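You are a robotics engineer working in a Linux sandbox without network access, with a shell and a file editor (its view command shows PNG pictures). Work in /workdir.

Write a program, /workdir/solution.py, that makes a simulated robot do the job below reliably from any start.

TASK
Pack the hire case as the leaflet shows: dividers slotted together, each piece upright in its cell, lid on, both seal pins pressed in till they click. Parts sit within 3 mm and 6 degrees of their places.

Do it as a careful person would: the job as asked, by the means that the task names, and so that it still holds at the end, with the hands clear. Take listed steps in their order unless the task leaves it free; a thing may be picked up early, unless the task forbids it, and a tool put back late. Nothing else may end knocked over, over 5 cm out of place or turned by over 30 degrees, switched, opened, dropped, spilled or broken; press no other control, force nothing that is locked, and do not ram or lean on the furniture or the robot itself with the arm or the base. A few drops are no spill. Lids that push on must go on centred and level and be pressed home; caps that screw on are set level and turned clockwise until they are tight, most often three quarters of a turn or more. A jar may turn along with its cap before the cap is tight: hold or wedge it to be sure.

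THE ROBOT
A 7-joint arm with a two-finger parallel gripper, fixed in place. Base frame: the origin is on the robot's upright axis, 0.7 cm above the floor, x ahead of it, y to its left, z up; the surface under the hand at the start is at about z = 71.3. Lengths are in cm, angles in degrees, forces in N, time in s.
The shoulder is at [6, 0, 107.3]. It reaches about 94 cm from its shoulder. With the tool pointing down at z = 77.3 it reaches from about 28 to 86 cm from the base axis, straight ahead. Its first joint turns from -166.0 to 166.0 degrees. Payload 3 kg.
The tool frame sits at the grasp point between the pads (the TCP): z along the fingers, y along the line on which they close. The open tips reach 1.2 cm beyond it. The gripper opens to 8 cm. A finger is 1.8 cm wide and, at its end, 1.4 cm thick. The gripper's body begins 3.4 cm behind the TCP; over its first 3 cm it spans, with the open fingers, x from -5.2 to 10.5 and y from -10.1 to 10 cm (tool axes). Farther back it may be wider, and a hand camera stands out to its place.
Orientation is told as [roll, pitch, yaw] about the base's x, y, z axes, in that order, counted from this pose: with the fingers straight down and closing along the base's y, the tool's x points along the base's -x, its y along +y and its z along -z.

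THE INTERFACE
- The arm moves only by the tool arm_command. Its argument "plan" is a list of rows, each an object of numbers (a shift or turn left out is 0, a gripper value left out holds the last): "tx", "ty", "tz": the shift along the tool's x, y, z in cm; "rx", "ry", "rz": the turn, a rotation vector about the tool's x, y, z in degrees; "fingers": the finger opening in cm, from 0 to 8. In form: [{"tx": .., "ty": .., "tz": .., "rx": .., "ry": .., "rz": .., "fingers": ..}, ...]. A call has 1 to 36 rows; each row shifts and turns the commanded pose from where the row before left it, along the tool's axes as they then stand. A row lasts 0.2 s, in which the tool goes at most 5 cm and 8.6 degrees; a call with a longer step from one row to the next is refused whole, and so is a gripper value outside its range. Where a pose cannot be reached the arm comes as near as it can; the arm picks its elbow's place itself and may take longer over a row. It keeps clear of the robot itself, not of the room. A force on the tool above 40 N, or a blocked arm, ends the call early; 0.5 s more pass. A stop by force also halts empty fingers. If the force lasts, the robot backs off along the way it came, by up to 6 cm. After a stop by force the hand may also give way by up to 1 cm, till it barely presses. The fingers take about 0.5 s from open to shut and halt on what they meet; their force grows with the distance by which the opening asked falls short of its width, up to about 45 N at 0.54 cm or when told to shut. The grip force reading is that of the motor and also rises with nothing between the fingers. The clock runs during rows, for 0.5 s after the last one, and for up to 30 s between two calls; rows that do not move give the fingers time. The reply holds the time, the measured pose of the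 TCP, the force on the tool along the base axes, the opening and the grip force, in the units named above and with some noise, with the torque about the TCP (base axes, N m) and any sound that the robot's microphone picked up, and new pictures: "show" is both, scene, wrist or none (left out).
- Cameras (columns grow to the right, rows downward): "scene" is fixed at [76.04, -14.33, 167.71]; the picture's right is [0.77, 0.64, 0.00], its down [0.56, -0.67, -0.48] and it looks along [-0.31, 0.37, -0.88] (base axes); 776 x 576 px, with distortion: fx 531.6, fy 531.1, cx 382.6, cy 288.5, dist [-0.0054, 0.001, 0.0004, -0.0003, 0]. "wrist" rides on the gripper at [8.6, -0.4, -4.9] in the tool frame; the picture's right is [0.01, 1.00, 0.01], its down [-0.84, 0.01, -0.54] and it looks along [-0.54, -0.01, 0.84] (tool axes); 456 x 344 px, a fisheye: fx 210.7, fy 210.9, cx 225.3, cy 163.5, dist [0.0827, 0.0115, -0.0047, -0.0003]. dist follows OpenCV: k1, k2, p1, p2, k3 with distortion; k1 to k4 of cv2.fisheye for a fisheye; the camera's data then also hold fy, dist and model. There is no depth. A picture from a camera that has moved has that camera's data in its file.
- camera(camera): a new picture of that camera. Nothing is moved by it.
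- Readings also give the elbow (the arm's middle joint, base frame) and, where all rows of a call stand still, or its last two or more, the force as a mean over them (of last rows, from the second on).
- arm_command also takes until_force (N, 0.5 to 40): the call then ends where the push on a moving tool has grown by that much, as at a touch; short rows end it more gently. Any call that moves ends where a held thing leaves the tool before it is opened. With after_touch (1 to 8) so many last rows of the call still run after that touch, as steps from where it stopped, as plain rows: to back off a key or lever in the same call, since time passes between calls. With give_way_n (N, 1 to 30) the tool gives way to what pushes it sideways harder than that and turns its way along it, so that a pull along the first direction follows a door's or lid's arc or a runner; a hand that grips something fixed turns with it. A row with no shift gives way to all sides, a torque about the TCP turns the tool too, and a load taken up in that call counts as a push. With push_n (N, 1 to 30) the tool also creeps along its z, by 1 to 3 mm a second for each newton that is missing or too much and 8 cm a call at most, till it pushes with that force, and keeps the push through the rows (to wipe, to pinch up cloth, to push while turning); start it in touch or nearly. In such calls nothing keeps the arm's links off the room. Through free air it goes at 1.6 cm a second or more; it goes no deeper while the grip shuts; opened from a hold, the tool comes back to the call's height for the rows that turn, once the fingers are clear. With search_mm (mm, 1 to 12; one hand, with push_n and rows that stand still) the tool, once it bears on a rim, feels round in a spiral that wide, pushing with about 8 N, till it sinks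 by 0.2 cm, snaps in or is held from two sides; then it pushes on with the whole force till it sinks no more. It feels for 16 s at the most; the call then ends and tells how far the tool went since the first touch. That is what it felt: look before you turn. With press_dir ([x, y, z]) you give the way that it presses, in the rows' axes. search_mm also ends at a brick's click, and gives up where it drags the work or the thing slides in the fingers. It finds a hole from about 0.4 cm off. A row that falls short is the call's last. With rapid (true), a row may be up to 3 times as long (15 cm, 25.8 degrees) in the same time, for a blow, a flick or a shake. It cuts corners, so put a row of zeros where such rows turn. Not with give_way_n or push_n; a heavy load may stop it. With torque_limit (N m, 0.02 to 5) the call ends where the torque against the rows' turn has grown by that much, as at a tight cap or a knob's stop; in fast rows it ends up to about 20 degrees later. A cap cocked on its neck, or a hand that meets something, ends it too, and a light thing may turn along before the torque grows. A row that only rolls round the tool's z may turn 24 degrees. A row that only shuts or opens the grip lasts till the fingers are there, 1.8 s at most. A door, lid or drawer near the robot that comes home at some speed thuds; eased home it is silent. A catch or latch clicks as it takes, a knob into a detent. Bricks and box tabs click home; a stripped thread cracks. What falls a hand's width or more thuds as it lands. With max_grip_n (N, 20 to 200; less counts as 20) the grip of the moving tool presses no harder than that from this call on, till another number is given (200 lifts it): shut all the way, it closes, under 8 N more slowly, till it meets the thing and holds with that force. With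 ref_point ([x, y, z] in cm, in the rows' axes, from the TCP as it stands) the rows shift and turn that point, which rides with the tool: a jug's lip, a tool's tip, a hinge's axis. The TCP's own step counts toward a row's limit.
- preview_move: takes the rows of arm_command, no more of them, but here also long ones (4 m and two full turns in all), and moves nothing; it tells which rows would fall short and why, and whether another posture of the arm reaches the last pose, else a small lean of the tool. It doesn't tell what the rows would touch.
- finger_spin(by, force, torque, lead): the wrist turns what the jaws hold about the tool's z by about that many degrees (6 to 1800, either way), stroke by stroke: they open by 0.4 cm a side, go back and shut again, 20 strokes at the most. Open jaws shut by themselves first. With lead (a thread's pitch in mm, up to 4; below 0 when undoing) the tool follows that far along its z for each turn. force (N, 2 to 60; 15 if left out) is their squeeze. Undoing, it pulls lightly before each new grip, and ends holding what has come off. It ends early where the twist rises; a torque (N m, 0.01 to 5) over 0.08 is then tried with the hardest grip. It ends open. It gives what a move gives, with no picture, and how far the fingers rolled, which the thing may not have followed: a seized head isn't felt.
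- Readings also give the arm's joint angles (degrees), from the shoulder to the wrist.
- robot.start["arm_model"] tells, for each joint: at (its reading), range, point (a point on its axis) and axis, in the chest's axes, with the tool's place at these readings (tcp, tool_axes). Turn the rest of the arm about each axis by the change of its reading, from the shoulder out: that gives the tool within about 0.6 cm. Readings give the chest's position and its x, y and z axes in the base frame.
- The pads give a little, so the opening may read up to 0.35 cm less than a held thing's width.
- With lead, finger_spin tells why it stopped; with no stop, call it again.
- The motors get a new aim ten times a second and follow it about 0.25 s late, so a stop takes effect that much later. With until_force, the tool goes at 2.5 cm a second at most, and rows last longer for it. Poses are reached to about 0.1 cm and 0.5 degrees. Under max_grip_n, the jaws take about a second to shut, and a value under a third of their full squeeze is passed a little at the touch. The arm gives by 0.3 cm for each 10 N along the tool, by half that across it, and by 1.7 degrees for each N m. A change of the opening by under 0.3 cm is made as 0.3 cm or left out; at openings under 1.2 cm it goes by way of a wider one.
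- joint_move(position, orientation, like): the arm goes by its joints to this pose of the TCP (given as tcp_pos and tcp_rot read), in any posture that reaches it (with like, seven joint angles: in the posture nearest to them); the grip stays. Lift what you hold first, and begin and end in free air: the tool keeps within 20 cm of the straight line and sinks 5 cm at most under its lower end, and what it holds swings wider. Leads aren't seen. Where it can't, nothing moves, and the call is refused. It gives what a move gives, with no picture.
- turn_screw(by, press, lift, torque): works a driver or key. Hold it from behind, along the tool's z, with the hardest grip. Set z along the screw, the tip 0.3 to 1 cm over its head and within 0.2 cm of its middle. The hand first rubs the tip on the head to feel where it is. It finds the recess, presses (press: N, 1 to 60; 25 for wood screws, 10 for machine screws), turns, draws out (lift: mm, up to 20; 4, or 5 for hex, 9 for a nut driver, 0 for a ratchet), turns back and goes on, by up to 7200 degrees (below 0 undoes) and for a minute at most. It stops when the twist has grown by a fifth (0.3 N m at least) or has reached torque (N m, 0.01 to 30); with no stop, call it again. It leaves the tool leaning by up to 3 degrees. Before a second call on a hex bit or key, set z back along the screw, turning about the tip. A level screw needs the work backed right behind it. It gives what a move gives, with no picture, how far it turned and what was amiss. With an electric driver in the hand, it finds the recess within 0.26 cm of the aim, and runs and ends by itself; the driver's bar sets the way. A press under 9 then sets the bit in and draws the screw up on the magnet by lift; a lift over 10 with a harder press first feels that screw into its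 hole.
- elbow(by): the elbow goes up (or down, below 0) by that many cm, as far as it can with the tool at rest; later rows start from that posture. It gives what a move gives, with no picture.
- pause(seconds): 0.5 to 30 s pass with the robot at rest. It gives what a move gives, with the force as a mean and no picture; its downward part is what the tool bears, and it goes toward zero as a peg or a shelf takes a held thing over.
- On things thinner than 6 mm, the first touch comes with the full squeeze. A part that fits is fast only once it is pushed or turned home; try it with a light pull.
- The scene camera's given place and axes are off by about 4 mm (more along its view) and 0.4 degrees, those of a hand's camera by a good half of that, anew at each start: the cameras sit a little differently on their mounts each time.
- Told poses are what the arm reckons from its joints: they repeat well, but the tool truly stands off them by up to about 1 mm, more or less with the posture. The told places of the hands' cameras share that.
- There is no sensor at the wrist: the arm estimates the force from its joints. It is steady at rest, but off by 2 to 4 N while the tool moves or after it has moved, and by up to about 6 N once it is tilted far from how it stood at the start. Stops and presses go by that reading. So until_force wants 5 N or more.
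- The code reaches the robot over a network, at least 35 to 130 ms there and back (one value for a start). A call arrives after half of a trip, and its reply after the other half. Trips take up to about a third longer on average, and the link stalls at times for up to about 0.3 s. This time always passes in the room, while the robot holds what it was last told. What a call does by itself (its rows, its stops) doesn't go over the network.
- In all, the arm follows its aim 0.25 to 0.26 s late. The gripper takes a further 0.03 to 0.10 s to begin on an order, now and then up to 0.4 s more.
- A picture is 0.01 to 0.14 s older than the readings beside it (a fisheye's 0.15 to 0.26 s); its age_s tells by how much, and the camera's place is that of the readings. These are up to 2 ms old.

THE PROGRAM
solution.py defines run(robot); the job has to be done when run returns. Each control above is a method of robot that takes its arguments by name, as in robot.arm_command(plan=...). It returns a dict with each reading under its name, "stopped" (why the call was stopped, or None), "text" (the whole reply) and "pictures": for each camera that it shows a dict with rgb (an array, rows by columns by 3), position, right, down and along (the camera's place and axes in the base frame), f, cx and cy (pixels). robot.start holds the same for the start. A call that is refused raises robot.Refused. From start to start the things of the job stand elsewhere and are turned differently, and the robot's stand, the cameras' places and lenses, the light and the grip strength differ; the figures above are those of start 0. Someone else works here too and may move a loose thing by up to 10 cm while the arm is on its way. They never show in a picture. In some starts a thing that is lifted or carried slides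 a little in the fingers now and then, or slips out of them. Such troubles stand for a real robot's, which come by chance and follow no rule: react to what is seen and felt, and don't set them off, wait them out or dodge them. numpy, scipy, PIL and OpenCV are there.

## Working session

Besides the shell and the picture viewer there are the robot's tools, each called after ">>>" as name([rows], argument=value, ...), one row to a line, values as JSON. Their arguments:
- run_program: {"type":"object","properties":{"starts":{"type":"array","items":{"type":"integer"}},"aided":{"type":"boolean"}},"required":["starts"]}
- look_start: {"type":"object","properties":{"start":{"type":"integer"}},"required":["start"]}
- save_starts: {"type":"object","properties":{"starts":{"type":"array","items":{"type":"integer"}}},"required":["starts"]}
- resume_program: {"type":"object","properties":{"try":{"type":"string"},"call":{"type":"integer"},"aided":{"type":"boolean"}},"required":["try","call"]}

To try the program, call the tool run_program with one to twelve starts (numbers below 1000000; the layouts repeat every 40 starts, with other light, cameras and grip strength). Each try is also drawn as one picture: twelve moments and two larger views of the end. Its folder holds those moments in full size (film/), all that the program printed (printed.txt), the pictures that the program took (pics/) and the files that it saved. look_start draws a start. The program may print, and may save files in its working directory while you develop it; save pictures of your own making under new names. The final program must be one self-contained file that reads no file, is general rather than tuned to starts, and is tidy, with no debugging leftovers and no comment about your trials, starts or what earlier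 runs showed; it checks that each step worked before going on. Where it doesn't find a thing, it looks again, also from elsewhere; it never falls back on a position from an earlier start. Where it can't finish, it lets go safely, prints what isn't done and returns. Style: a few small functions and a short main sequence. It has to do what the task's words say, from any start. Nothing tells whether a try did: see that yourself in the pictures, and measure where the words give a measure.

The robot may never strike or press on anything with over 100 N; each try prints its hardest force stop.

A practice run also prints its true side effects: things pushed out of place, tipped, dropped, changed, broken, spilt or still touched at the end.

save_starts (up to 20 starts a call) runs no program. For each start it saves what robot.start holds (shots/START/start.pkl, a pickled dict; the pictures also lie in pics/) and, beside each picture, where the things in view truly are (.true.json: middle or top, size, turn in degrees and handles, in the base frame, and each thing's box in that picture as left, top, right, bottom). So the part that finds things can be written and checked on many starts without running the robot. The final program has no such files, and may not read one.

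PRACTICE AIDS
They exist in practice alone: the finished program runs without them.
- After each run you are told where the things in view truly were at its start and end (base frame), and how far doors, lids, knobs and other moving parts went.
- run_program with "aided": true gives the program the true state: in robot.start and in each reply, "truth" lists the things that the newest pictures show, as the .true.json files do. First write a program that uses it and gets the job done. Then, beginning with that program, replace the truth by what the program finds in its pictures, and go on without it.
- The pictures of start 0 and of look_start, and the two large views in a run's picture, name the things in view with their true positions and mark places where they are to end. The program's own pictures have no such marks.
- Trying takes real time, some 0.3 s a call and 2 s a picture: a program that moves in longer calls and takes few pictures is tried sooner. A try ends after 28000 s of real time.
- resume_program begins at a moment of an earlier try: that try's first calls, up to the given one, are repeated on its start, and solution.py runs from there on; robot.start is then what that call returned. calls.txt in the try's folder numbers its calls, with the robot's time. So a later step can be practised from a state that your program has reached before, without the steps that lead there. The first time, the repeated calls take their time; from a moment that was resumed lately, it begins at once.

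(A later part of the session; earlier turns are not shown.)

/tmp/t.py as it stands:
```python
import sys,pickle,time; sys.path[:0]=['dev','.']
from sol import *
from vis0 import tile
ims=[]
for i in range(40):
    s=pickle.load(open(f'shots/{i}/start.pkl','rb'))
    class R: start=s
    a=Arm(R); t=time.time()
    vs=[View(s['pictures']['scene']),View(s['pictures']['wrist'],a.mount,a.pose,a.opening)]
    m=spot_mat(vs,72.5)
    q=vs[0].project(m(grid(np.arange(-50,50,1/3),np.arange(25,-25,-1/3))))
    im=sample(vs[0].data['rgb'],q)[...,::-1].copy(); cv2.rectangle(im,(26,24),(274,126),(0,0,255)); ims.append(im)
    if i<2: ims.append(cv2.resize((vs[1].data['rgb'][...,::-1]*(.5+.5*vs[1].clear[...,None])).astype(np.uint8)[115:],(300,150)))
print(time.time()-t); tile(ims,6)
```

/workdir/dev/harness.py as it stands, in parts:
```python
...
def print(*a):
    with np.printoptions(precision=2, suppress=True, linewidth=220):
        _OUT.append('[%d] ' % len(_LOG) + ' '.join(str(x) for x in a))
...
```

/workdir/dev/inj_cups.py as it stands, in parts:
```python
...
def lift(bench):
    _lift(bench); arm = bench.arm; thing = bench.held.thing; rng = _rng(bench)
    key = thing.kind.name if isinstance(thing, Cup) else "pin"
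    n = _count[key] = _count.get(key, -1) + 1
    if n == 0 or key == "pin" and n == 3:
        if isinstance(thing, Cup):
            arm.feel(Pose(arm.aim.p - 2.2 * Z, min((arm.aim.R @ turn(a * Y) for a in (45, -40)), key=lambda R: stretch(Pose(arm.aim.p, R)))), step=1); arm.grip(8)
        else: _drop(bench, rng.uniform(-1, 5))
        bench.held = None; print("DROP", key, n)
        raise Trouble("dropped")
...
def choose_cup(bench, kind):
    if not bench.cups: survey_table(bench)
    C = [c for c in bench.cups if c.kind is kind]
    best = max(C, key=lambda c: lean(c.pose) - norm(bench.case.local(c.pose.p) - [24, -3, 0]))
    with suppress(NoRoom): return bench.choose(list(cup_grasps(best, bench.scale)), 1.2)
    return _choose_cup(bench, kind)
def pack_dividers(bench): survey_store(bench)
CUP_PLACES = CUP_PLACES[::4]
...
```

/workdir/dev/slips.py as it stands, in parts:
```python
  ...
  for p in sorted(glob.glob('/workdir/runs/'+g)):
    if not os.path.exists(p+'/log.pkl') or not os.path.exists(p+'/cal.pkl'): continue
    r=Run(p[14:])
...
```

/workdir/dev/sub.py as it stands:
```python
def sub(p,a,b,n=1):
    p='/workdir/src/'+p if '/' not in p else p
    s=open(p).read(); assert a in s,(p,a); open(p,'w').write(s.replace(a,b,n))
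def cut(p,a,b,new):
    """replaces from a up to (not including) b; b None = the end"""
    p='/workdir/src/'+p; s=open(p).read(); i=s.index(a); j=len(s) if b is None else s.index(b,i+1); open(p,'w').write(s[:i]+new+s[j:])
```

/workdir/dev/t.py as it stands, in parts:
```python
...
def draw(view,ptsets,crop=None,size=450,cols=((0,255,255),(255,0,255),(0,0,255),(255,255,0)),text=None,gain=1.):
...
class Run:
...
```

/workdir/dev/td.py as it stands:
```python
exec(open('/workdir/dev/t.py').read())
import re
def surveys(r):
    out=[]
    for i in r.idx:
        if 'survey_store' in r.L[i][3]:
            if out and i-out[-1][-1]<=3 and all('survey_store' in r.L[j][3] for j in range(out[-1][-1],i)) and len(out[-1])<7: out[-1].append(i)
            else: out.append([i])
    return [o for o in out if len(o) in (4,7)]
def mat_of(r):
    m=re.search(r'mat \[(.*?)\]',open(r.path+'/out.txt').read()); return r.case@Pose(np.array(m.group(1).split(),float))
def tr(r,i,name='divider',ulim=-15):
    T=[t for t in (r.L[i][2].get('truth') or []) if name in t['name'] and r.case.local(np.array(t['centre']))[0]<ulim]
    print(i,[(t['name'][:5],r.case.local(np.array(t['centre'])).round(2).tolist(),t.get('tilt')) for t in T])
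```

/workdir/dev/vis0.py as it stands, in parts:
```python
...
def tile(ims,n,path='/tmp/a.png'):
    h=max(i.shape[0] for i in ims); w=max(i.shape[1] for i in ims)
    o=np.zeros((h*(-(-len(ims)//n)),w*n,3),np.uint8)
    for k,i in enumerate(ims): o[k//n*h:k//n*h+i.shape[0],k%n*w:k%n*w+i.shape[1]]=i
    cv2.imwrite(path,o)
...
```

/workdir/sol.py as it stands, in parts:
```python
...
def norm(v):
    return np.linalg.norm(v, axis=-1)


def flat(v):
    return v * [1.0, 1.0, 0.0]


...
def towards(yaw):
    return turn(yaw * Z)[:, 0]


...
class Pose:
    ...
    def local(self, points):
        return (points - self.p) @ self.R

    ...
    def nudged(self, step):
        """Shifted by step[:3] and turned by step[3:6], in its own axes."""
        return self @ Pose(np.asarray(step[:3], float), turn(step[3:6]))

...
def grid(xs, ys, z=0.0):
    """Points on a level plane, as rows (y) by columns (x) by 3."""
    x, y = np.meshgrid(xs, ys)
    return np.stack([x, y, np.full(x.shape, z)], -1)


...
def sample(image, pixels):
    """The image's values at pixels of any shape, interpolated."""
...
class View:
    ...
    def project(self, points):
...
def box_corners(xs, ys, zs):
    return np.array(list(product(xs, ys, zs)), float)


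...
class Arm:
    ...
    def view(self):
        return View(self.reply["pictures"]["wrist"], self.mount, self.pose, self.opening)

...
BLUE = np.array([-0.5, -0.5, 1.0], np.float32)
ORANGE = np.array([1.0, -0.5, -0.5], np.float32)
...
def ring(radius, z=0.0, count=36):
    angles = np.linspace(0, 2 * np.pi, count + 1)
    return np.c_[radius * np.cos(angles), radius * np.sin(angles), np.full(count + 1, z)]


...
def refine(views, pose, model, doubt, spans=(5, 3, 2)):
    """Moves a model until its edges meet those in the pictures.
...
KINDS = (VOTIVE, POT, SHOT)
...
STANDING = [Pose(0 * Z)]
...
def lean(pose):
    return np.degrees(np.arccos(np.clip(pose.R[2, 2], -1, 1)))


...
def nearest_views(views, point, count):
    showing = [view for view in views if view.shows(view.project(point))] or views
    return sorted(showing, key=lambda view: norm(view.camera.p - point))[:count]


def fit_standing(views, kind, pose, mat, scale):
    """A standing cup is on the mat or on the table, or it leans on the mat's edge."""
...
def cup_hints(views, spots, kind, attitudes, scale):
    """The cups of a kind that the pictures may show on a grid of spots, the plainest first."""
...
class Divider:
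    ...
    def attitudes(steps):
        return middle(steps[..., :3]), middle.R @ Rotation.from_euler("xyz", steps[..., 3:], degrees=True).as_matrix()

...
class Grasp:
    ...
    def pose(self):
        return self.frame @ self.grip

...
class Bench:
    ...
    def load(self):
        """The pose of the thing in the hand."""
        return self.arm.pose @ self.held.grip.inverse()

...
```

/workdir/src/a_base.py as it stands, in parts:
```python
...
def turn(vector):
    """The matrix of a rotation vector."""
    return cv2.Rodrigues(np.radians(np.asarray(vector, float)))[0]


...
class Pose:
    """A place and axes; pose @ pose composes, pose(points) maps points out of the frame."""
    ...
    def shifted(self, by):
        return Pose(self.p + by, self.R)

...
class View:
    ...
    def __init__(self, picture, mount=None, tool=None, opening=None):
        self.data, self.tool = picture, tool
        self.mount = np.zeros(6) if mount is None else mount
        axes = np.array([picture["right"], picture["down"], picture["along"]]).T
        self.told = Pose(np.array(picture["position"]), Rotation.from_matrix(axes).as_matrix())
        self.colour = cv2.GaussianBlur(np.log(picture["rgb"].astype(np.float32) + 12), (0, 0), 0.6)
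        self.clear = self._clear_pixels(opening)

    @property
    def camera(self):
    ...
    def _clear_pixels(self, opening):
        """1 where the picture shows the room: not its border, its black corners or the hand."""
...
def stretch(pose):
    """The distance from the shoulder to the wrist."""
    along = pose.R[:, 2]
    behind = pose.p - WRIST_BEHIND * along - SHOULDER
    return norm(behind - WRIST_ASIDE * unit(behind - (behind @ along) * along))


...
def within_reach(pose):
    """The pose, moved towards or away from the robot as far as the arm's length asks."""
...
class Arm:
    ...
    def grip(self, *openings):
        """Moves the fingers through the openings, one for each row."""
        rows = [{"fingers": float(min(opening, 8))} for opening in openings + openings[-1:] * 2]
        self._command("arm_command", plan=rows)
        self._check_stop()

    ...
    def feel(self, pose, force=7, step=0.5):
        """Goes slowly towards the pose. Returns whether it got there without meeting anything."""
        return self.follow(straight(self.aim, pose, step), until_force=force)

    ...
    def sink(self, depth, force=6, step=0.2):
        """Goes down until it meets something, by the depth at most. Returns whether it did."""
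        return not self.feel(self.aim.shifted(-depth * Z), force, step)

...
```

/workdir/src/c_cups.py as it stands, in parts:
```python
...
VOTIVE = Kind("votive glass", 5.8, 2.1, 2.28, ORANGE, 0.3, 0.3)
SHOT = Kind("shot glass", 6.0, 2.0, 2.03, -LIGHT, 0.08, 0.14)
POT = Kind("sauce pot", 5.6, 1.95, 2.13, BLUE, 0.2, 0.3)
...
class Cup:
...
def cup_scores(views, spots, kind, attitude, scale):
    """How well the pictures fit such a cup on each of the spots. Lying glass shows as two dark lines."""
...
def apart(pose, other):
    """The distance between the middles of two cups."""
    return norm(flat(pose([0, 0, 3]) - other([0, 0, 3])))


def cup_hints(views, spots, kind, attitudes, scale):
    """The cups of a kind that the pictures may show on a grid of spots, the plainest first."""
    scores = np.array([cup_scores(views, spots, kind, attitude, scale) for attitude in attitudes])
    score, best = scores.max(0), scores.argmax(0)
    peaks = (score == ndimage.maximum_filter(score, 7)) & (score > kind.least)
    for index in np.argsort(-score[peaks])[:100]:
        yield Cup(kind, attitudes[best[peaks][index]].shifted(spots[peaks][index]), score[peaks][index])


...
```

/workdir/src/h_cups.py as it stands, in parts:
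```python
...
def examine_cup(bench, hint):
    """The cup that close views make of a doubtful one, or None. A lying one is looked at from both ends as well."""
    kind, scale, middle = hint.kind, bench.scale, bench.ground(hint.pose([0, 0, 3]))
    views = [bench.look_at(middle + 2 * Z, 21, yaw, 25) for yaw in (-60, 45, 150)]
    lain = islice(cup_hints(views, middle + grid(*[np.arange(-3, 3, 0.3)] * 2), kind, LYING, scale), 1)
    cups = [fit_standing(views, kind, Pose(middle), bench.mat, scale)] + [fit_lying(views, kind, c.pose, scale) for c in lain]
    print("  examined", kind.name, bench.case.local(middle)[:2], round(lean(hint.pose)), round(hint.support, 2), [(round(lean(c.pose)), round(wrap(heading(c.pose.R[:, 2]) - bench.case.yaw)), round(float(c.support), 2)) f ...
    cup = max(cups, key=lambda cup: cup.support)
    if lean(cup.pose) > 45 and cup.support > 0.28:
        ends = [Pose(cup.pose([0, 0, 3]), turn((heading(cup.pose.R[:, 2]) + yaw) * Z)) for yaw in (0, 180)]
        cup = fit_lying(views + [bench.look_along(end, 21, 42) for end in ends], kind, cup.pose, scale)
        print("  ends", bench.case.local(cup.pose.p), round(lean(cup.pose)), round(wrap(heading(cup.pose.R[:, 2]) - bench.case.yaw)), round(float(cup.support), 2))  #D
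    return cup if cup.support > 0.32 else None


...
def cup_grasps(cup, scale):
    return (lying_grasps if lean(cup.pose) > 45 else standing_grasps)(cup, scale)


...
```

>>> run_program(starts=[25,16,5,30], aided=true)

```text
start 25: the program ran to its end; ended at 1146 s after 315 calls; force stops 0; side effects: none; picture: runs/028_start25/film.png
truly, at the start (base frame, cm): long divider middle [27.9, 50.0, 74.7], turned 129.0 degrees; long divider middle [30.0, 51.7, 74.7], turned 129.0 degrees; short divider middle [20.9, 43.9, 74.7], turned 125.0 degrees; short divider middle [23.8, 46.7, 74.7], turned 129.0 degrees; short divider middle [25.9, 48.4, 74.7], turned 129.0 degrees; shot glass middle [62.3, 9.2, 75.7], turned -14.0 degrees; shot glass middle [64.5, -7.5, 75.7], turned -69.0 degrees; shot glass middle [49.9, 14.8, 75.7], turned 155.0 degrees; shot glass middle [41.6, 20.4, 75.7], turned -24.0 degrees; votive glass middle [80.7, -1.3, 75.4], turned -59.0 degrees; votive glass middle [72.3, 13.4, 75.6], turned 104.0 degrees; votive glass middle [79.4, 28.0, 75.4], turned -1.0 degrees; votive glass middle [87.5, 6.8, 75.6], turned 149.0 degrees; sauce pot middle [76.9, 4.7, 75.5], turned 46.0 degrees; sauce pot middle [73.9, -7.4, 75.2], turned -21.0 degrees; sauce pot middle [56.6, 3.6, 75.5], turned 169.0 degrees
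truly, at the end (base frame, cm): long divider middle [27.1, 49.2, 74.7], turned 130.0 degrees; long divider middle [29.2, 50.9, 74.7], turned 130.0 degrees; short divider middle [19.6, 42.6, 73.3], turned 130.0 degrees; short divider middle [23.0, 45.8, 74.7], turned 130.0 degrees; short divider middle [25.1, 47.5, 74.7], turned 129.0 degrees; shot glass middle [58.8, 39.4, 76.1], turned 9.0 degrees; shot glass middle [64.5, -7.8, 75.7], turned -69.0 degrees; shot glass middle [49.6, 14.3, 75.7], turned 156.0 degrees; shot glass middle [42.3, 18.8, 75.7], turned -24.0 degrees; votive glass middle [50.3, 40.0, 76.0], turned -49.0 degrees; votive glass middle [74.0, 16.8, 75.6], turned 102.0 degrees; votive glass middle [79.0, 28.0, 75.4], turned -2.0 degrees; votive glass middle [87.3, 6.9, 75.6], turned 149.0 degrees; sauce pot middle [76.7, 4.6, 75.5], turned 47.0 degrees; sauce pot middle [73.9, -7.5, 75.2], turned -20.0 degrees; sauce pot middle [56.5, 3.3, 75.5], turned 170.0 degrees
cpu 74 calls 316 pics 205

start 16: the program ran to its end; ended at 1615 s after 407 calls; force stops 1, the hardest at 40 N; side effects: none; picture: runs/028_start16/film.png
truly, at the start (base frame, cm): long divider middle [23.2, 48.5, 74.9], turned 131.0 degrees; long divider middle [25.3, 49.3, 74.9], turned 134.0 degrees; short divider middle [17.4, 41.9, 74.9], turned -48.0 degrees; short divider middle [19.4, 45.2, 74.9], turned 131.0 degrees; short divider middle [21.3, 46.8, 74.9], turned 131.0 degrees; shot glass middle [76.7, 1.9, 75.6], turned -175.0 degrees; shot glass middle [34.5, 18.4, 75.6], turned -178.0 degrees; shot glass middle [50.5, -0.4, 75.6], turned -40.0 degrees; shot glass middle [74.0, 18.3, 75.9], turned -83.0 degrees; votive glass middle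 [66.8, -2.2, 75.8], turned 14.0 degrees; votive glass middle [52.8, 10.6, 75.8], turned 3.0 degrees; votive glass middle [65.0, 3.1, 75.8], turned 33.0 degrees; votive glass middle [65.4, 20.0, 75.8], turned -173.0 degrees; sauce pot middle [83.8, 5.6, 75.2], turned -111.0 degrees; sauce pot middle [58.3, -9.2, 75.2], turned -66.0 degrees; sauce pot middle [86.9, 13.1, 75.5], turned -48.0 degrees
truly, at the end (base frame, cm): long divider middle [23.2, 48.5, 74.9], turned 131.0 degrees; long divider middle [25.3, 49.3, 74.9], turned 134.0 degrees; short divider middle [17.4, 41.9, 74.9], turned -48.0 degrees; short divider middle [19.4, 45.2, 74.9], turned 131.0 degrees; short divider middle [21.3, 46.8, 74.9], turned 131.0 degrees; shot glass middle [74.3, 6.3, 75.9], turned -175.0 degrees; shot glass middle [39.8, 18.7, 75.9], turned -178.0 degrees; shot glass middle [53.7, 39.7, 76.3], turned 7.0 degrees; shot glass middle [74.1, 18.4, 75.9], turned -83.0 degrees; votive glass middle [66.7, -2.1, 75.8], turned 13.0 degrees; votive glass middle [52.8, 10.6, 75.8], turned 3.0 degrees; votive glass middle [45.5, 40.2, 76.2], turned 44.0 degrees; votive glass middle [64.6, 23.7, 75.8], turned -174.0 degrees; sauce pot middle [83.8, 5.6, 75.2], turned -111.0 degrees; sauce pot middle [58.3, -9.2, 75.2], turned -66.0 degrees; sauce pot middle [86.9, 13.0, 75.5], turned -48.0 degrees
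cpu 111 calls 408 pics 281

start 5: the program ran to its end; ended at 1178 s after 315 calls; force stops 0; side effects: none; picture: runs/028_start5/film.png
truly, at the start (base frame, cm): long divider middle [17.5, 59.8, 74.5], turned 136.0 degrees; long divider middle [19.3, 61.7, 74.5], turned 136.0 degrees; short divider middle [13.8, 52.0, 74.5], turned 130.0 degrees; short divider middle [13.9, 56.0, 74.5], turned -50.0 degrees; short divider middle [14.9, 59.2, 74.5], turned 133.0 degrees; shot glass middle [63.1, 34.7, 75.6], turned -172.0 degrees; shot glass middle [41.4, 25.1, 75.6], turned 41.0 degrees; shot glass middle [69.4, 42.7, 75.6], turned -135.0 degrees; shot glass middle [77.9, 17.7, 75.0], turned 139.0 degrees; votive glass middle [28.9, 36.2, 75.5], turned 45.0 degrees; votive glass middle [65.9, 24.5, 75.5], turned -29.0 degrees; votive glass middle [74.3, 36.5, 75.5], turned 157.0 degrees; votive glass middle [84.1, 28.1, 75.5], turned -85.0 degrees; sauce pot middle [66.0, 9.1, 75.4], turned 144.0 degrees; sauce pot middle [68.8, 17.6, 75.4], turned -39.0 degrees; sauce pot middle [74.3, 23.1, 75.4], turned 67.0 degrees
truly, at the end (base frame, cm): long divider middle [17.5, 59.8, 74.5], turned 136.0 degrees; long divider middle [19.3, 61.7, 74.5], turned 136.0 degrees; short divider middle [13.8, 52.0, 74.5], turned 130.0 degrees; short divider middle [13.9, 56.0, 74.5], turned -50.0 degrees; short divider middle [14.9, 59.2, 74.5], turned 133.0 degrees; shot glass middle [49.7, 53.5, 75.9], turned -157.0 degrees; shot glass middle [41.4, 25.1, 75.6], turned 41.0 degrees; shot glass middle [67.3, 41.7, 75.6], turned -135.0 degrees; shot glass middle [78.3, 18.4, 75.3], turned 142.0 degrees; votive glass middle [28.9, 36.2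, 75.5], turned 45.0 degrees; votive glass middle [41.2, 53.3, 75.8], turned -12.0 degrees; votive glass middle [74.3, 36.5, 75.5], turned 157.0 degrees; votive glass middle [84.1, 28.1, 75.5], turned -85.0 degrees; sauce pot middle [66.0, 9.1, 75.4], turned 144.0 degrees; sauce pot middle [68.8, 17.6, 75.4], turned -39.0 degrees; sauce pot middle [74.3, 23.1, 75.4], turned 67.0 degrees
cpu 80 calls 316 pics 214

start 30: the program ran to its end; ended at 1412 s after 374 calls; force stops 0; side effects: none; picture: runs/028_start30/film.png
truly, at the start (base frame, cm): long divider middle [21.8, 56.2, 73.7], turned 131.0 degrees; long divider middle [23.8, 57.9, 73.7], turned 131.0 degrees; short divider middle [15.9, 51.1, 73.7], turned 131.0 degrees; short divider middle [17.9, 52.8, 73.7], turned 131.0 degrees; short divider middle [19.8, 54.5, 73.7], turned 131.0 degrees; shot glass middle [71.7, 33.1, 74.7], turned 140.0 degrees; shot glass middle [85.5, 16.6, 74.5], turned -98.0 degrees; shot glass middle [59.3, 5.6, 74.7], turned -133.0 degrees; shot glass middle [48.2, 17.6, 74.7], turned 20.0 degrees; votive glass middle [53.7, 2.2, 74.4], turned 9.0 degrees; votive glass middle [82.5, 25.8, 74.4], turned -28.0 degrees; votive glass middle [75.4, 14.0, 74.6], turned -155.0 degrees; votive glass middle [69.4, 20.0, 74.6], turned 157.0 degrees; sauce pot middle [65.6, 25.4, 74.5], turned 115.0 degrees; sauce pot middle [68.8, 9.8, 74.5], turned 153.0 degrees; sauce pot middle [58.0, 17.5, 74.5], turned 161.0 degrees
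truly, at the end (base frame, cm): long divider middle [21.8, 56.2, 73.7], turned 131.0 degrees; long divider middle [23.8, 57.9, 73.7], turned 131.0 degrees; short divider middle [15.9, 51.1, 73.7], turned 131.0 degrees; short divider middle [17.9, 52.8, 73.7], turned 131.0 degrees; short divider middle [19.8, 54.5, 73.7], turned 131.0 degrees; shot glass middle [53.3, 47.3, 75.1], turned 152.0 degrees; shot glass middle [88.3, 25.8, 73.2], turned -60.0 degrees; shot glass middle [59.7, 5.4, 74.7], turned -127.0 degrees; shot glass middle [48.2, 17.6, 74.7], turned 20.0 degrees; votive glass middle [53.7, 2.2, 74.4], turned 9.0 degrees; votive glass middle [82.5, 25.9, 74.4], turned -28.0 degrees; votive glass middle [75.4, 14.0, 74.6], turned -154.0 degrees; votive glass middle [44.7, 47.9, 75.0], turned -106.0 degrees; sauce pot middle [65.5, 25.5, 74.5], turned 117.0 degrees; sauce pot middle [68.8, 9.8, 74.5], turned 151.0 degrees; sauce pot middle [58.0, 17.5, 74.5], turned 161.0 degrees
cpu 96 calls 375 pics 253
```

```bash
cd /workdir; cat > dev/h.sh <<'E'
#!/bin/bash
grep -v -E "\]   seen|\]   down|\] case|\] floor|\] cups|\] store|\]   track |unwound" /workdir/runs/$1/out.txt | sed -e 's/  */ /g' | cut -c1-${2:-120}
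E
chmod +x dev/h.sh; for s in 25 16; do echo == $s; dev/h.sh 028_start$s | awk '/ lid /{p=1} p || !/\] pin/'; done
```

```text
== 25
[31] votive glass [25.35 -0.25 0. ] 0 grasp [68. 49. 0. -0.] 2.6 relook [-0.08 -0.01] 0.64
[37] DROP votive glass 0
[37] TROUBLE dropped
[55] votive glass [41.4 -3. -0.2] 12 grasp [75. 76. 9. 8.] 2.6 relook [-0.09 -0.01] 0.61
[59] drawn in [-3.14 -3.89 0.6 ]
[72] shot glass [ 22.51 -10.65 0. ] 0 grasp [57. 51. 0. -0.] 2.6 relook [-0.09 -0.04] 0.56
[78] DROP shot glass 0
[78] TROUBLE dropped
[100] shot glass [21.08 -6.97 0. ] 0 grasp [60. 48. 0. -0.] 2.6 relook [-0.04 -0.05] 0.59
[121] examined shot glass [-11.7 -28.61] 0 0.29 [(0, 51, 0.15), (89, -147, 0.26)]
[124] examined shot glass [-4.29 25.94] 90 0.5 [(0, 51, 0.14), (90, -65, 0.17)]
[127] examined shot glass [-23.65 -18.63] 90 0.32 [(0, 51, 0.21), (84, 5, 0.38)]
[129] ends [-21.95 -19.42 3.36] 97 179 0.41
[143] shot glass [-21.95 -19.42 3.36] 97 grasp [46. 62. -7. 3.] 1.0 relook [-0.05 -0.02] 0.48
[147] TROUBLE the hand has no room
[165] examined shot glass [ -9.73 -28.89] 0 0.3 [(0, 50, 0.17), (91, 37, 0.18)]
[170] examined shot glass [-22.83 -17.85] 0 0.28 [(0, 50, 0.18), (90, 178, 0.38)]
[172] ends [-28.39 -18.18 1.95] 94 4 0.39
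[186] shot glass [ 0.75 -19.84 0. ] 0 grasp [40. 46. 0. -0.] 2.6 relook [0.02 0.11] 0.41
[190] drawn in [1.41 0.13 0.6 ]
[196] TROUBLE the shot glass doesn't go into its cell
[213] examined shot glass [ -9.79 -28.93] 0 0.33 [(0, 50, 0.14), (91, -152, 0.27)]
[216] examined shot glass [-23.13 -14.98] 0 0.29 [(0, 50, 0.22), (90, 63, 0.34)]
[218] ends [-24.6 -15.87 2.5 ] 89 64 0.29
[221] examined shot glass [-2.49 25.94] 90 0.36 [(0, 50, 0.12), (89, 164, 0.22)]
[224] examined shot glass [15.05 25.02] 90 0.31 [(0, 50, 0.13), (89, 165, 0.3)]
[226] ends [ 8.84 26.11 1.87] 93 -8 0.35
[240] shot glass [ 36.84 -19.46 0. ] 0 grasp [59. 38. 0. -0.] 2.6 relook [-0.03 0.11] 0.42
[247] TROUBLE the shot glass doesn't go into its cell
[264] examined shot glass [ -9.6 -28.57] 0 0.3 [(0, 50, 0.1), (91, -178, 0.38)]
[266] ends [-10.76 -29.02 2.46] 94 -1 0.28
[269] examined shot glass [-23.05 -14.88] 0 0.29 [(0, 50, 0.2), (86, 138, 0.24)]
[272] examined shot glass [-2.49 25.94] 90 0.37 [(0, 50, 0.14), (90, -16, 0.21)]
[276] examined shot glass [ 45.77 -28. ] 90 0.3 [(0, 50, 0.14), (92, -114, 0.17)]
[279] examined shot glass [-20.38 -10.45] 90 0.29 [(0, 50, 0.26), (91, -159, 0.26)]
[282] examined shot glass [-24.01 -9.55] 90 0.29 [(0, 50, 0.2), (92, 15, 0.28)]
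[285] examined shot glass [16.4 24.57] 90 0.28 [(0, 50, 0.15), (86, -40, 0.19)]
[299] shot glass [ 10.3 -16.94 0. ] 0 grasp [46. 72. 0. -0.] 2.6 relook [-0.03 0.07] 0.55
[306] TROUBLE the shot glass doesn't go into its cell
[306] Stopped because the shot glass doesn't go into its cell. Not done: pieces, lid, seal pins.
cpu 74 calls 316 pics 205
== 16
[32] examined sauce pot [42.5 6.99] 90 0.31 [(0, 49, 0.49), (90, -173, 0.24)]
[35] examined shot glass [ 25.29 -22.77] 9 0.37 [(10, -86, 0.49), (86, -12, 0.18)]
[37] votive glass [19.6 2. 0. ] 0 grasp [63. 86. 0. -0.] 2.6 relook [ 0.05 -0.03] 0.63
[43] DROP votive glass 0
[43] TROUBLE dropped
[54] examined sauce pot [42.44 6.65] 0 0.39 [(0, 49, 0.52), (90, -169, 0.28)]
[57] examined shot glass [ 25.36 -22.66] 10 0.39 [(10, -84, 0.42), (91, -159, 0.18)]
[71] votive glass [32.06 -9.16 0. ] 0 grasp [59. 72. 0. -0.] 2.6 relook [ 0.04 -0.09] 0.65
[85] shot glass [40.21 -1.38 -0.29] 9 grasp [71. 44. 7. 6.] 2.6 relook [0.09 0.06] 0.49
[89] drawn in [-4.34 1.1 0.6 ]
[93] TROUBLE stopped in row 5: the force on the tool passed its limit at 40 N (the readings are from after the stop); th
[110] examined sauce pot [39.07 14.28] 90 0.39 [(11, 79, 0.46), (90, 88, 0.33)]
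[113] examined sauce pot [-13.75 0.27] 90 0.34 [(0, 49, 0.16)]
[117] examined shot glass [42.5 6.39] 0 0.38 [(0, 49, 0.3), (93, -159, 0.3)]
[120] examined shot glass [ 25.35 -22.8 ] 9 0.37 [(9, -92, 0.49), (86, -35, 0.2)]
[136] shot glass [ 25.34 -22.29 -0.11] 9 grasp [44. 46. 6. -7.] 2.6 relook [0.03 0.02] 0.44
[140] drawn in [-0.31 4.23 0.6 ]
[160] examined sauce pot [-13.75 0.27] 90 0.34 [(0, 49, 0.16)]
[164] examined shot glass [42.51 6.42] 0 0.37 [(0, 49, 0.32), (91, -161, 0.28)]
[167] examined shot glass [ -7.12 -27.92] 0 0.31 [(0, 49, 0.16), (90, 33, 0.2)]
[170] examined shot glass [-19.56 -10.23] 0 0.31 [(0, 49, 0.18), (91, 16, 0.25)]
[173] examined shot glass [-15.01 3.5 ] 90 0.38 [(0, 49, 0.16), (87, 113, 0.32)]
[175] ends [-12.8 -2.02 2.52] 86 115 0.28
[179] examined shot glass [-22.75 -17.76] 90 0.36 [(0, 49, 0.16), (93, -179, 0.37)]
[181] ends [-22.73 -18.36 2.59] 94 -179 0.31
[184] examined shot glass [42.96 6.52] 90 0.29 [(0, 49, 0.29), (88, 14, 0.31)]
[186] ends [45.22 7.11 1.45] 91 -167 0.29
[189] examined shot glass [-4.74 25.49] 90 0.29 [(0, 49, 0.17), (91, 170, 0.25)]
[192] examined shot glass [-19.48 -11.35] 90 0.28 [(0, 49, 0.17), (89, -173, 0.36)]
[194] ends [-23.78 -8.63 2.85] 92 1 0.4
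[208] shot glass [26.51 7.38 0. ] 0 grasp [70. 45. 0. -0.] 2.6 relook [0.01 0.06] 0.65
[215] TROUBLE the shot glass doesn't go into its cell
[232] examined sauce pot [42.57 6.34] 0 0.39 [(0, 49, 0.53), (87, 7, 0.27)]
[235] examined shot glass [ -7.86 -27.8 ] 0 0.3 [(0, 49, 0.13), (90, -43, 0.14)]
[238] examined shot glass [-15.01 3.05] 90 0.4 [(0, 49, 0.19), (90, -73, 0.28)]
[240] ends [-12.84 -2.11 2.59] 86 114 0.27
[243] examined shot glass [-23.65 -17.31] 90 0.34 [(0, 49, 0.16), (91, 179, 0.32)]
[245] ends [-26.77 -18.56 2.32] 93 3 0.34
[261] shot glass [ 0.67 -22.11 -0.15] 10 grasp [ 33. 42. 1. -10.] 2.6 relook [0.05 0.11] 0.42
[265] drawn in [3.27 3.79 0.6 ]
[271] TROUBLE the shot glass doesn't go into its cell
[288] examined sauce pot [42.61 6.4 ] 0 0.39 [(0, 49, 0.54), (89, 62, 0.25)]
[291] examined shot glass [-19.65 -10.28] 0 0.3 [(0, 49, 0.19), (91, -156, 0.24)]
[294] examined shot glass [-15.01 2.15] 90 0.37 [(0, 49, 0.11), (91, 108, 0.31)]
[296] ends [-12.66 -3.61 2.53] 91 108 0.29
[299] examined shot glass [-24.1 -17.31] 90 0.33 [(0, 49, 0.2), (91, -9, 0.24)]
[302] examined shot glass [-21.4 -17.31] 90 0.31 [(0, 49, 0.13), (92, 4, 0.37)]
[304] ends [-20.05 -18.49 2.23] 90 179 0.3
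[307] examined shot glass [-13.3 3.39] 90 0.27 [(0, 49, 0.19), (89, 92, 0.32)]
[309] ends [-14.28 7.81 2.86] 90 -94 0.34
[325] shot glass [35.74 -0.19 0. ] 0 grasp [69. 55. 0. -0.] 2.6 relook [ 0.07 -0.03] 0.44
[332] TROUBLE the shot glass doesn't go into its cell
[349] examined sauce pot [-13.75 0.27] 90 0.33 [(0, 49, 0.18)]
[352] examined sauce pot [12.84 1.23] 90 0.32 [(0, 49, 0.06)]
[355] examined shot glass [42.51 6.41] 0 0.37 [(0, 49, 0.31), (92, -152, 0.3)]
[358] examined shot glass [ -7.07 -27.81] 0 0.32 [(0, 49, 0.12), (91, -153, 0.14)]
[361] examined shot glass [ 0.4 -16.69] 0 0.28 [(0, 49, 0.17), (89, 4, 0.32)]
[363] ends [ 0.08 -19.09 2.4 ] 92 10 0.29
[368] examined shot glass [-15.01 3.05] 90 0.39 [(0, 49, 0.14), (90, -72, 0.29)]
[370] ends [-14. -0.3 2.66] 87 101 0.24
[373] examined shot glass [-24.1 -17.76] 90 0.33 [(0, 49, 0.25), (90, 178, 0.36)]
[375] ends [-20.25 -18.58 2.09] 90 178 0.36
[391] shot glass [ 3.9 -18.29 0. ] 0 grasp [39. 31. 0. -0.] 2.6 relook [-0.17 -0.16] 0.36
[398] TROUBLE the shot glass doesn't go into its cell
[398] Stopped because the shot glass doesn't go into its cell. Not done: pieces, lid, seal pins.
cpu 111 calls 408 pics 281
```

```bash
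cd /workdir && for s in 25 16 5 30; do grep -E "\]   seen" runs/028_start$s/out.txt | awk '{printf "%s %s; ", $1, $NF}'; echo; done; cat > /tmp/a.py <<'E'
exec(open('/workdir/dev/td.py').read())
r=Run('028_start16'); ims=[]
c=r.case([42.5,6.4,2])
for i in (29,30,31): ims.append(draw(r.view(i),[],c+box_corners(*[(-5,5)]*3),400,text=i))
sv=[j for j in r.idx if 'survey_cups' in r.L[j][3] and 'examine' not in r.L[j][3]][:6]
ims.append(draw(r.view(sv[3]),[],c+box_corners(*[(-8,8)]*3),400,text=sv[3]))
for p in ('028_start25','028_start16','028_start5','028_start30'):
    r=Run(p); I=[j for j in r.idx if 'cup_is_in' in r.L[j][3]]
    ims.append(draw(r.view(I[-1]),[],r.case([-3,6,6])+box_corners((-3,3),(-3,3),(0,)),400,text=p))
tile(ims,4)
E
python3 /tmp/a.py
```

```text
[39] 0.11; [70] 0.65; [80] 0.31; [112] 0.45; [156] 0.18; [204] 0.35; [255] 0.39; 
[45] 0.16; [83] 0.75; [101] 0.16; [151] 0.2; [223] 0.2; [279] 0.27; [340] 0.2; 
[39] 0.13; [64] 0.84; [74] 0.16; [101] 0.33; [163] 0.29; [225] 0.22; [274] 0.29; 
[39] 0.12; [68] 0.15; [96] 0.59; [107] 0.66; [120] 0.16; [154] 0.33; [207] 0.33; [267] 0.14; [309] 0.29; 
```

View /tmp/a.png

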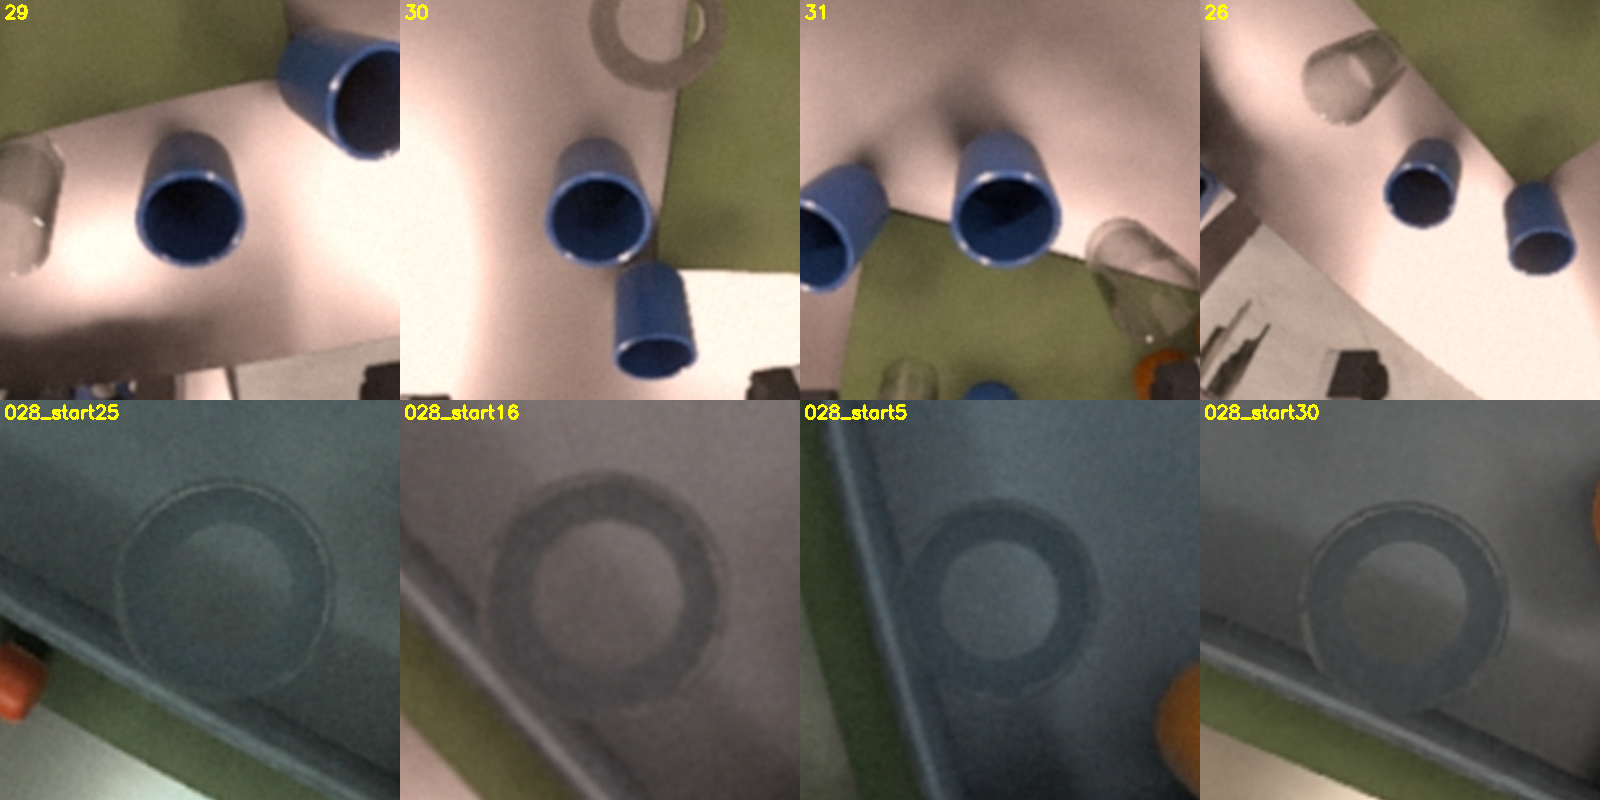

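```bash
cd /workdir && cat > dev/ev_cups.py <<'E'
exec(open('/workdir/dev/td.py').read())
from multiprocessing import Pool
cv2.setNumThreads(1)
def first_survey(r):
    sv=[j for j in r.idx if 'survey_cups' in r.L[j][3] and 'examine' not in r.L[j][3]]
    return sv[:6] if len(sv)>=6 else None
def job(p):
    r=Run(p[14:]); sv=first_survey(r); s=r.scale; mat=r.case.nudged([-2.45*s,-4.32*s,0,0,0,0])
    V=[r.view(j) for j in sv]; T={}
    for j in sv:
        for t in r.L[j][2].get('truth') or []:
            if 'glass' in t['name'] or 'pot' in t['name']:
                if all(norm(np.subtract(k,t['centre']))>1 for k in T): T[tuple(t['centre'])]=t
    spots = r.case(grid(np.arange(-24, 54, 0.45), np.arange(-29, 26, 0.45), -0.2)); out=[]
    for kind in KINDS:
        for h in islice(cup_hints(V,spots,kind,STANDING,s),40):
            c=fit_standing(V,kind,h.pose,mat,s); mid=c.pose([0,0,3])
            t=min(T.values(),key=lambda t:norm(flat(t['centre']-mid))); d=norm(flat(t['centre']-mid))
            W=nearest_views(V,mid,2)
            col=np.median(np.vstack([sample(v.colour,v.project(c.pose(ring(1.2,z,8))))-np.median(v.colour[v.clear>0],0) for v in W for z in (2,3,4)]),0)
            out.append((p[14:],kind.name,h.support,c.support,t['name'] if d<3.5 else None,d,col,r.case.local(mid),lean(c.pose),t['tilt']))
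    return out,len(T)
if __name__=='__main__':
    P={}
    for p in sorted(glob.glob('/workdir/runs/0*')):
        if os.path.exists(p+'/cal.pkl') and os.path.exists(p+'/log.pkl'):
            r=Run(p[14:])
            if r.truth and first_survey(r): P[r.k]=p
    print(sorted(P))
    pickle.dump(Pool(2).map(job,list(P.values())),open('/tmp/ev_cups.pkl','wb'))
E
time OMP_NUM_THREADS=1 python3 dev/ev_cups.py; cat > /tmp/b.py <<'E'
exec(open('/workdir/dev/td.py').read())
np.set_printoptions(precision=2)
R=pickle.load(open('/tmp/ev_cups.pkl','rb')); print([n for _,n in R]); A=[x for o,_ in R for x in o]
for k in KINDS:
    for tn in [kk.name for kk in KINDS]+[None]:
        B=[x for x in A if x[1]==k.name and x[4]==tn and (tn!=k.name or x[5]<.8)]
        if not B: continue
        f=lambda v:np.percentile(v,[0,5,50,95,100])
        print(k.name[:5],'on',str(tn)[:5],len(B),'hint',f([x[2] for x in B]),'fit',f([x[3] for x in B]),'comb',f([.4*x[2]+.6*x[3] for x in B]),'\n      blue',f([x[6]@BLUE for x in B]),'orange',f([x[6]@ORANGE for x in B]))
E
python3 /tmp/b.py
```

```text
[0, 1, 2, 3, 4, 5, 6, 7, 9, 10, 12, 13, 15, 16, 17, 18, 19, 20, 21, 22, 23, 25, 27, 30]
[11, 11, 11, 11, 11, 11, 11, 11, 11, 11, 11, 11, 11, 11, 11, 11, 11, 11, 11, 11, 11, 11, 11, 11]
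votiv on votiv 96 hint [0.39 0.57 0.72 0.82 0.88] fit [0.37 0.47 0.64 0.73 0.79] comb [0.44 0.53 0.67 0.74 0.77] 
      blue [-1.9  -1.34 -0.86 -0.39 -0.16] orange [0.36 0.65 0.87 1.2  1.41]
votiv on None 3 hint [0.31 0.31 0.33 0.33 0.33] fit [0.08 0.08 0.13 0.2  0.21] comb [0.17 0.18 0.21 0.25 0.26] 
      blue [-0.15 -0.13 -0.04  0.12  0.14] orange [-0.06 -0.05  0.07  0.13  0.14]
sauce on sauce 72 hint [0.44 0.54 0.7  0.83 0.84] fit [0.32 0.49 0.67 0.78 0.84] comb [0.36 0.52 0.69 0.79 0.84] 
      blue [0.31 0.34 0.56 0.78 0.88] orange [-0.76 -0.66 -0.42 -0.23 -0.15]
sauce on None 47 hint [0.3  0.31 0.51 0.82 0.86] fit [0.1  0.15 0.48 0.77 0.82] comb [0.19 0.21 0.54 0.78 0.81] 
      blue [-0.13 -0.05  0.38  0.77  0.86] orange [-0.73 -0.63 -0.24  0.01  0.04]
shot  on votiv 98 hint [0.2  0.21 0.26 0.34 0.44] fit [0.14 0.17 0.28 0.52 0.62] comb [0.17 0.19 0.28 0.44 0.49] 
      blue [-1.88 -1.37 -0.84 -0.27 -0.08] orange [0.13 0.29 0.83 1.14 1.4 ]
shot  on sauce 79 hint [0.2  0.21 0.27 0.39 0.41] fit [0.11 0.14 0.27 0.51 0.57] comb [0.15 0.18 0.26 0.45 0.47] 
      blue [-0.02  0.12  0.54  0.75  0.85] orange [-0.69 -0.62 -0.42 -0.12 -0.02]
shot  on shot  94 hint [0.21 0.26 0.44 0.56 0.66] fit [0.34 0.44 0.55 0.65 0.69] comb [0.35 0.39 0.5  0.61 0.65] 
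      blue [-0.25 -0.14 -0.02  0.12  0.17] orange [-0.06 -0.04 -0.01  0.05  0.09]
shot  on None 686 hint [0.19 0.2  0.24 0.29 0.41] fit [0.06 0.13 0.2  0.3  0.55] comb [0.11 0.17 0.22 0.28 0.46] 
      blue [-0.35 -0.14  0.06  0.31  0.81] orange [-0.7  -0.21 -0.02  0.18  0.52]
real	0m52.866s
user	1m40.806s
sys	0m1.688s
```

```bash
cd /workdir && cat > /tmp/e.py <<'E'
exec(open('/workdir/dev/sub.py').read())
cut('c_cups.py','def cup_hints',None,'''def kind_by_colour(views, pose):
    inside = pose(np.vstack([ring(1.2, z, 8) for z in (2, 3, 4)]))
    tints = [sample(view.colour, view.project(inside)) - view.usual for view in nearest_views(views, pose.p, 2)]
    tint = np.median(np.vstack(tints), 0)
    return VOTIVE if tint @ ORANGE > 0.22 else POT if tint @ BLUE > 0.23 else SHOT


def cup_hints(views, spots, kind, attitudes, scale):
    """The cups of a kind that the pictures may show on a grid of spots, the plainest first."""
    scores = np.array([cup_scores(views, spots, kind, attitude, scale) for attitude in attitudes])
    score, best = scores.max(0), scores.argmax(0)
    peaks = (score == ndimage.maximum_filter(score, 7)) & (score > kind.least)
    for index in np.argsort(-score[peaks])[:100]:
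        pose = attitudes[best[peaks][index]].shifted(spots[peaks][index])
        if kind_by_colour(views, pose) is kind:
            yield Cup(kind, pose, score[peaks][index])


def find_cups(views, spots, mat, scale):
    """The standing cups on a grid of spots, the plainest first."""
    found, cups = [], []
    for kind in KINDS:
        for hint in cup_hints(views, spots, kind, STANDING, scale):
            if all(apart(cup.pose, hint.pose) > 3.6 for cup in found if cup.support > 0.45):
                cup = fit_standing(views, kind, hint.pose, mat, scale)
                found.append(replace(cup, support=0.6 * cup.support + 0.4 * hint.support))
    for cup in sorted(found, key=lambda cup: -cup.support):
        if cup.support > 0.28 and all(apart(other.pose, cup.pose) > 3.8 for other in cups):
            cups.append(cup)
    return cups
''')
sub('a_base.py','''        self.clear = self._clear_pixels(opening)
''','''        self.clear = self._clear_pixels(opening)
        self.usual = np.median(self.colour[self.clear > 0], 0)
''')
sub('h_cups.py','lean(cup.pose) > 45 and cup.support > 0.28','lean(cup.pose) > 45 and cup.support > 0.36')
sub('h_cups.py','return cup if cup.support > 0.32 else None','return cup if cup.support > (0.42 if lean(cup.pose) > 45 else 0.32) else None')
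sub('/workdir/dev/inj_cups.py','''            arm.feel(Pose(arm.aim.p - 2.2 * Z, min((arm.aim.R @ turn(a * Y) for a in (45, -40)), key=lambda R: stretch(Pose(arm.aim.p, R)))), step=1); arm.grip(8)''',
'''            R = min((arm.aim.R @ turn(a * Y) for a in (62, -62)), key=lambda R: R[2, 2])
            arm.feel(within_reach(Pose(arm.aim.p + 3 * Z, R)), 14, 1); arm.sink(9, 8, 0.4); arm.grip(4.6, 5, 5, 5, 5, 5, 6)''')
sub('/workdir/dev/inj_cups.py','list(cup_grasps(best, bench.scale))','[g for g in cup_grasps(best, bench.scale) if kind.name in _count or 139 < lean(g.grip) < 141]')
sub('/workdir/dev/inj_cups.py','def pack_dividers','''_bring_cup, _cup_is_in = bring_cup, cup_is_in
def bring_cup(bench, kind, x, y): _bring_cup(bench, kind, x, y); bench.packed.add((kind, x, y))
def cup_is_in(bench, kind, x, y): return _cup_is_in(bench, kind, x, y) or (kind, x, y) in bench.packed
def pack_dividers''')
E
python3 /tmp/e.py; dev/mk.sh dev/inj_cups.py dev/harness.py; dev/h.sh 028_start30 | head -20; echo; for s in 016_start10 016_start12 016_start21 016_start27 016_start23 020_start13 020_start17; do awk '/\] (votive|shot|sauce) /{k=$2} /\] lid/{k=""} /\]   seen/&&k{printf "%s%s ", substr(k,1,2), $NF}' runs/$s/out.txt; echo; done
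```

```text
[31] votive glass [28.18 0.21 0. ] 0 grasp [67. 72. 0. -0.] 2.6 relook [-0.01 -0.04] 0.67
[37] DROP votive glass 0
[37] TROUBLE dropped
[48] pin [-20.98 -11.69 1. ] 177 90 0.38
[52] pin [-19.75 -8.93 1.55] -41 180 0.39
[57] pin [ 11.14 -19.07 1.1 ] 28 88 1.0
[59] pin [ 30.45 -21.88 0.95] -41 180 0.35
[61] pin [24.83 1.14 1. ] -80 90 0.37
[64] pin [-30.05 -22.88 0.55] -93 89 0.94
[66] votive glass [26.12 1.69 0. ] 0 grasp [ 67. 100. 0. -0.] 2.6 relook [-0.07 0.01] 0.32
[66] TROUBLE the votive glass has moved
[77] pin [ 11.08 -19.09 1.06] 27 88 1.0
[79] pin [ 29.5 -22.03 0.79] -5 83 0.26
[82] pin [-30.12 -22.8 0.56] -92 88 0.94
[84] votive glass [26.11 1.63 0. ] 0 grasp [ 67. -35. 0. -0.] 2.6 relook [0.05 0.02] 0.42
[109] shot glass [40.83 10.06 -0.15] 13 grasp [82. 17. 16. -8.] 2.6 relook [-0.05 0. ] 0.62
[113] drawn in [-3.48 -0.93 0.6 ]
[118] DROP shot glass 0
[118] TROUBLE dropped
[129] examined shot glass [-21.98 2.15] 0 0.3 [(0, 49, 0.18)]

vo0.92 vo0.89 vo0.92 vo0.9 sh0.71 sh0.8 sh0.84 sh0.84 sh0.84 sa0.87 sa1.0 sa1.0 sa0.95 sa0.99 
vo0.91 vo0.87 vo0.88 vo0.87 sh0.73 sh0.73 sh0.94 sh0.37 sh0.82 sa0.98 sa0.85 sa0.89 sa0.95 sa0.96 
vo0.98 vo0.21 vo0.92 vo0.97 vo1.0 sh0.78 sh0.84 sh0.88 sh0.94 sh0.98 sa0.98 sa1.0 sa0.99 sa0.99 
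vo0.88 vo0.91 vo0.95 vo0.99 sh0.84 sh0.39 sh0.9 sh0.88 sh0.43 sh0.39 sh0.9 sa0.91 sa0.87 sa0.98 sa0.9 sa0.86 
vo0.99 vo0.98 vo0.98 vo0.98 vo0.97 sh0.9 sh0.88 sh0.92 sh0.9 sa0.99 sa0.99 sa1.0 sa1.0 
vo0.92 vo0.95 vo0.88 vo0.87 vo0.86 vo0.89 sh0.8 sh0.76 sh0.78 sh0.86 sh0.8 sh0.8 sa0.9 sa1.0 sa0.9 sa0.99 sa0.97 
vo1.0 vo1.0 vo1.0 vo0.96 sh0.86 sh0.76 sh0.86 sh0.45 sh0.39 sh0.39 sh0.37 sh0.41 
```

```bash
cd /workdir && cat > /tmp/a.py <<'E'
exec(open('/workdir/dev/td.py').read())
np.set_printoptions(precision=2)
out={k.name:[] for k in KINDS}
rng=np.random.default_rng(0)
for p in sorted(glob.glob('/workdir/runs/01[5-9]*')+glob.glob('/workdir/runs/02*')):
    if not os.path.exists(p+'/cal.pkl'): continue
    r=Run(p[14:]); s=r.scale
    for m in re.finditer(r'\[(\d+)\] (votive glass|sauce pot|shot glass) \[(.*?)\] (0 )?grasp',open(p+'/out.txt').read()):
        i=int(m.group(1))-1; kind=[k for k in KINDS if k.name==m.group(2)][0]; c=np.array(m.group(3).split(),float)
        if i not in r.idx or kind is SHOT or len(c)<3: continue
        T=[t for t in r.L[i][2].get('truth') or [] if t['name']==kind.name and norm(flat(t['centre']-r.case(c)))<.5 and t['tilt']<2]
        if not T: continue
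        v=r.view(i); P=Pose(r.case(c)); row=[]
        for mod in (standing_model,lying_model):
            f=refine([v],P,mod(kind,s),(.3,.3),(5,3,2)); g=refine([v],P.shifted(rng.uniform(1.5,6)*towards(rng.uniform(0,360))),mod(kind,s),(.3,.3),(5,3,2))
            row+=[f.support,norm(flat(f.pose.p-T[0]['centre'])),g.support]
        out[kind.name].append(row)
for k,v in out.items():
    if v: print(k,len(v)); print(np.percentile(v,[0,5,50,95,100],axis=0).T)
E
python3 /tmp/a.py; grep -h "^\[[0-9]*\] pin " runs/02*/out.txt | awk '{print $NF}' | sort -n | uniq -c | awk '{printf "%s:%s ",$2,$1}'
```

```text
votive glass 68
[[0.35 0.48 0.6  0.68 0.72]
 [0.01 0.02 0.07 0.1  0.55]
 [0.   0.   0.07 0.15 0.18]
 [0.57 0.6  0.81 0.94 0.99]
 [0.02 0.02 0.07 0.12 0.51]
 [0.   0.02 0.1  0.21 0.25]]
sauce pot 29
[[0.46 0.48 0.61 0.71 0.74]
 [0.01 0.02 0.08 0.12 0.15]
 [0.   0.01 0.05 0.13 0.17]
 [0.54 0.61 0.89 0.97 0.99]
 [0.02 0.03 0.07 0.12 0.13]
 [0.   0.02 0.07 0.14 0.2 ]]
0.22:1 0.23:1 0.24:1 0.25:1 0.26:3 0.27:1 0.28:5 0.29:6 0.3:9 0.31:5 0.32:12 0.33:10 0.34:21 0.35:10 0.36:4 0.37:11 0.38:12 0.39:7 0.4:3 0.41:4 0.42:3 0.43:6 0.44:2 0.45:2 0.46:1 0.74:2 0.75:1 0.77:1 0.78:3 0.79:1 0.8:3 0.82:4 0.83:4 0.84:3 0.85:4 0.86:4 0.87:2 0.88:5 0.89:5 0.9:8 0.91:11 0.92:8 0.93:4 0.94:8 0.95:4 0.96:4 0.97:2 0.98:6 0.99:4 1.0:8 
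```

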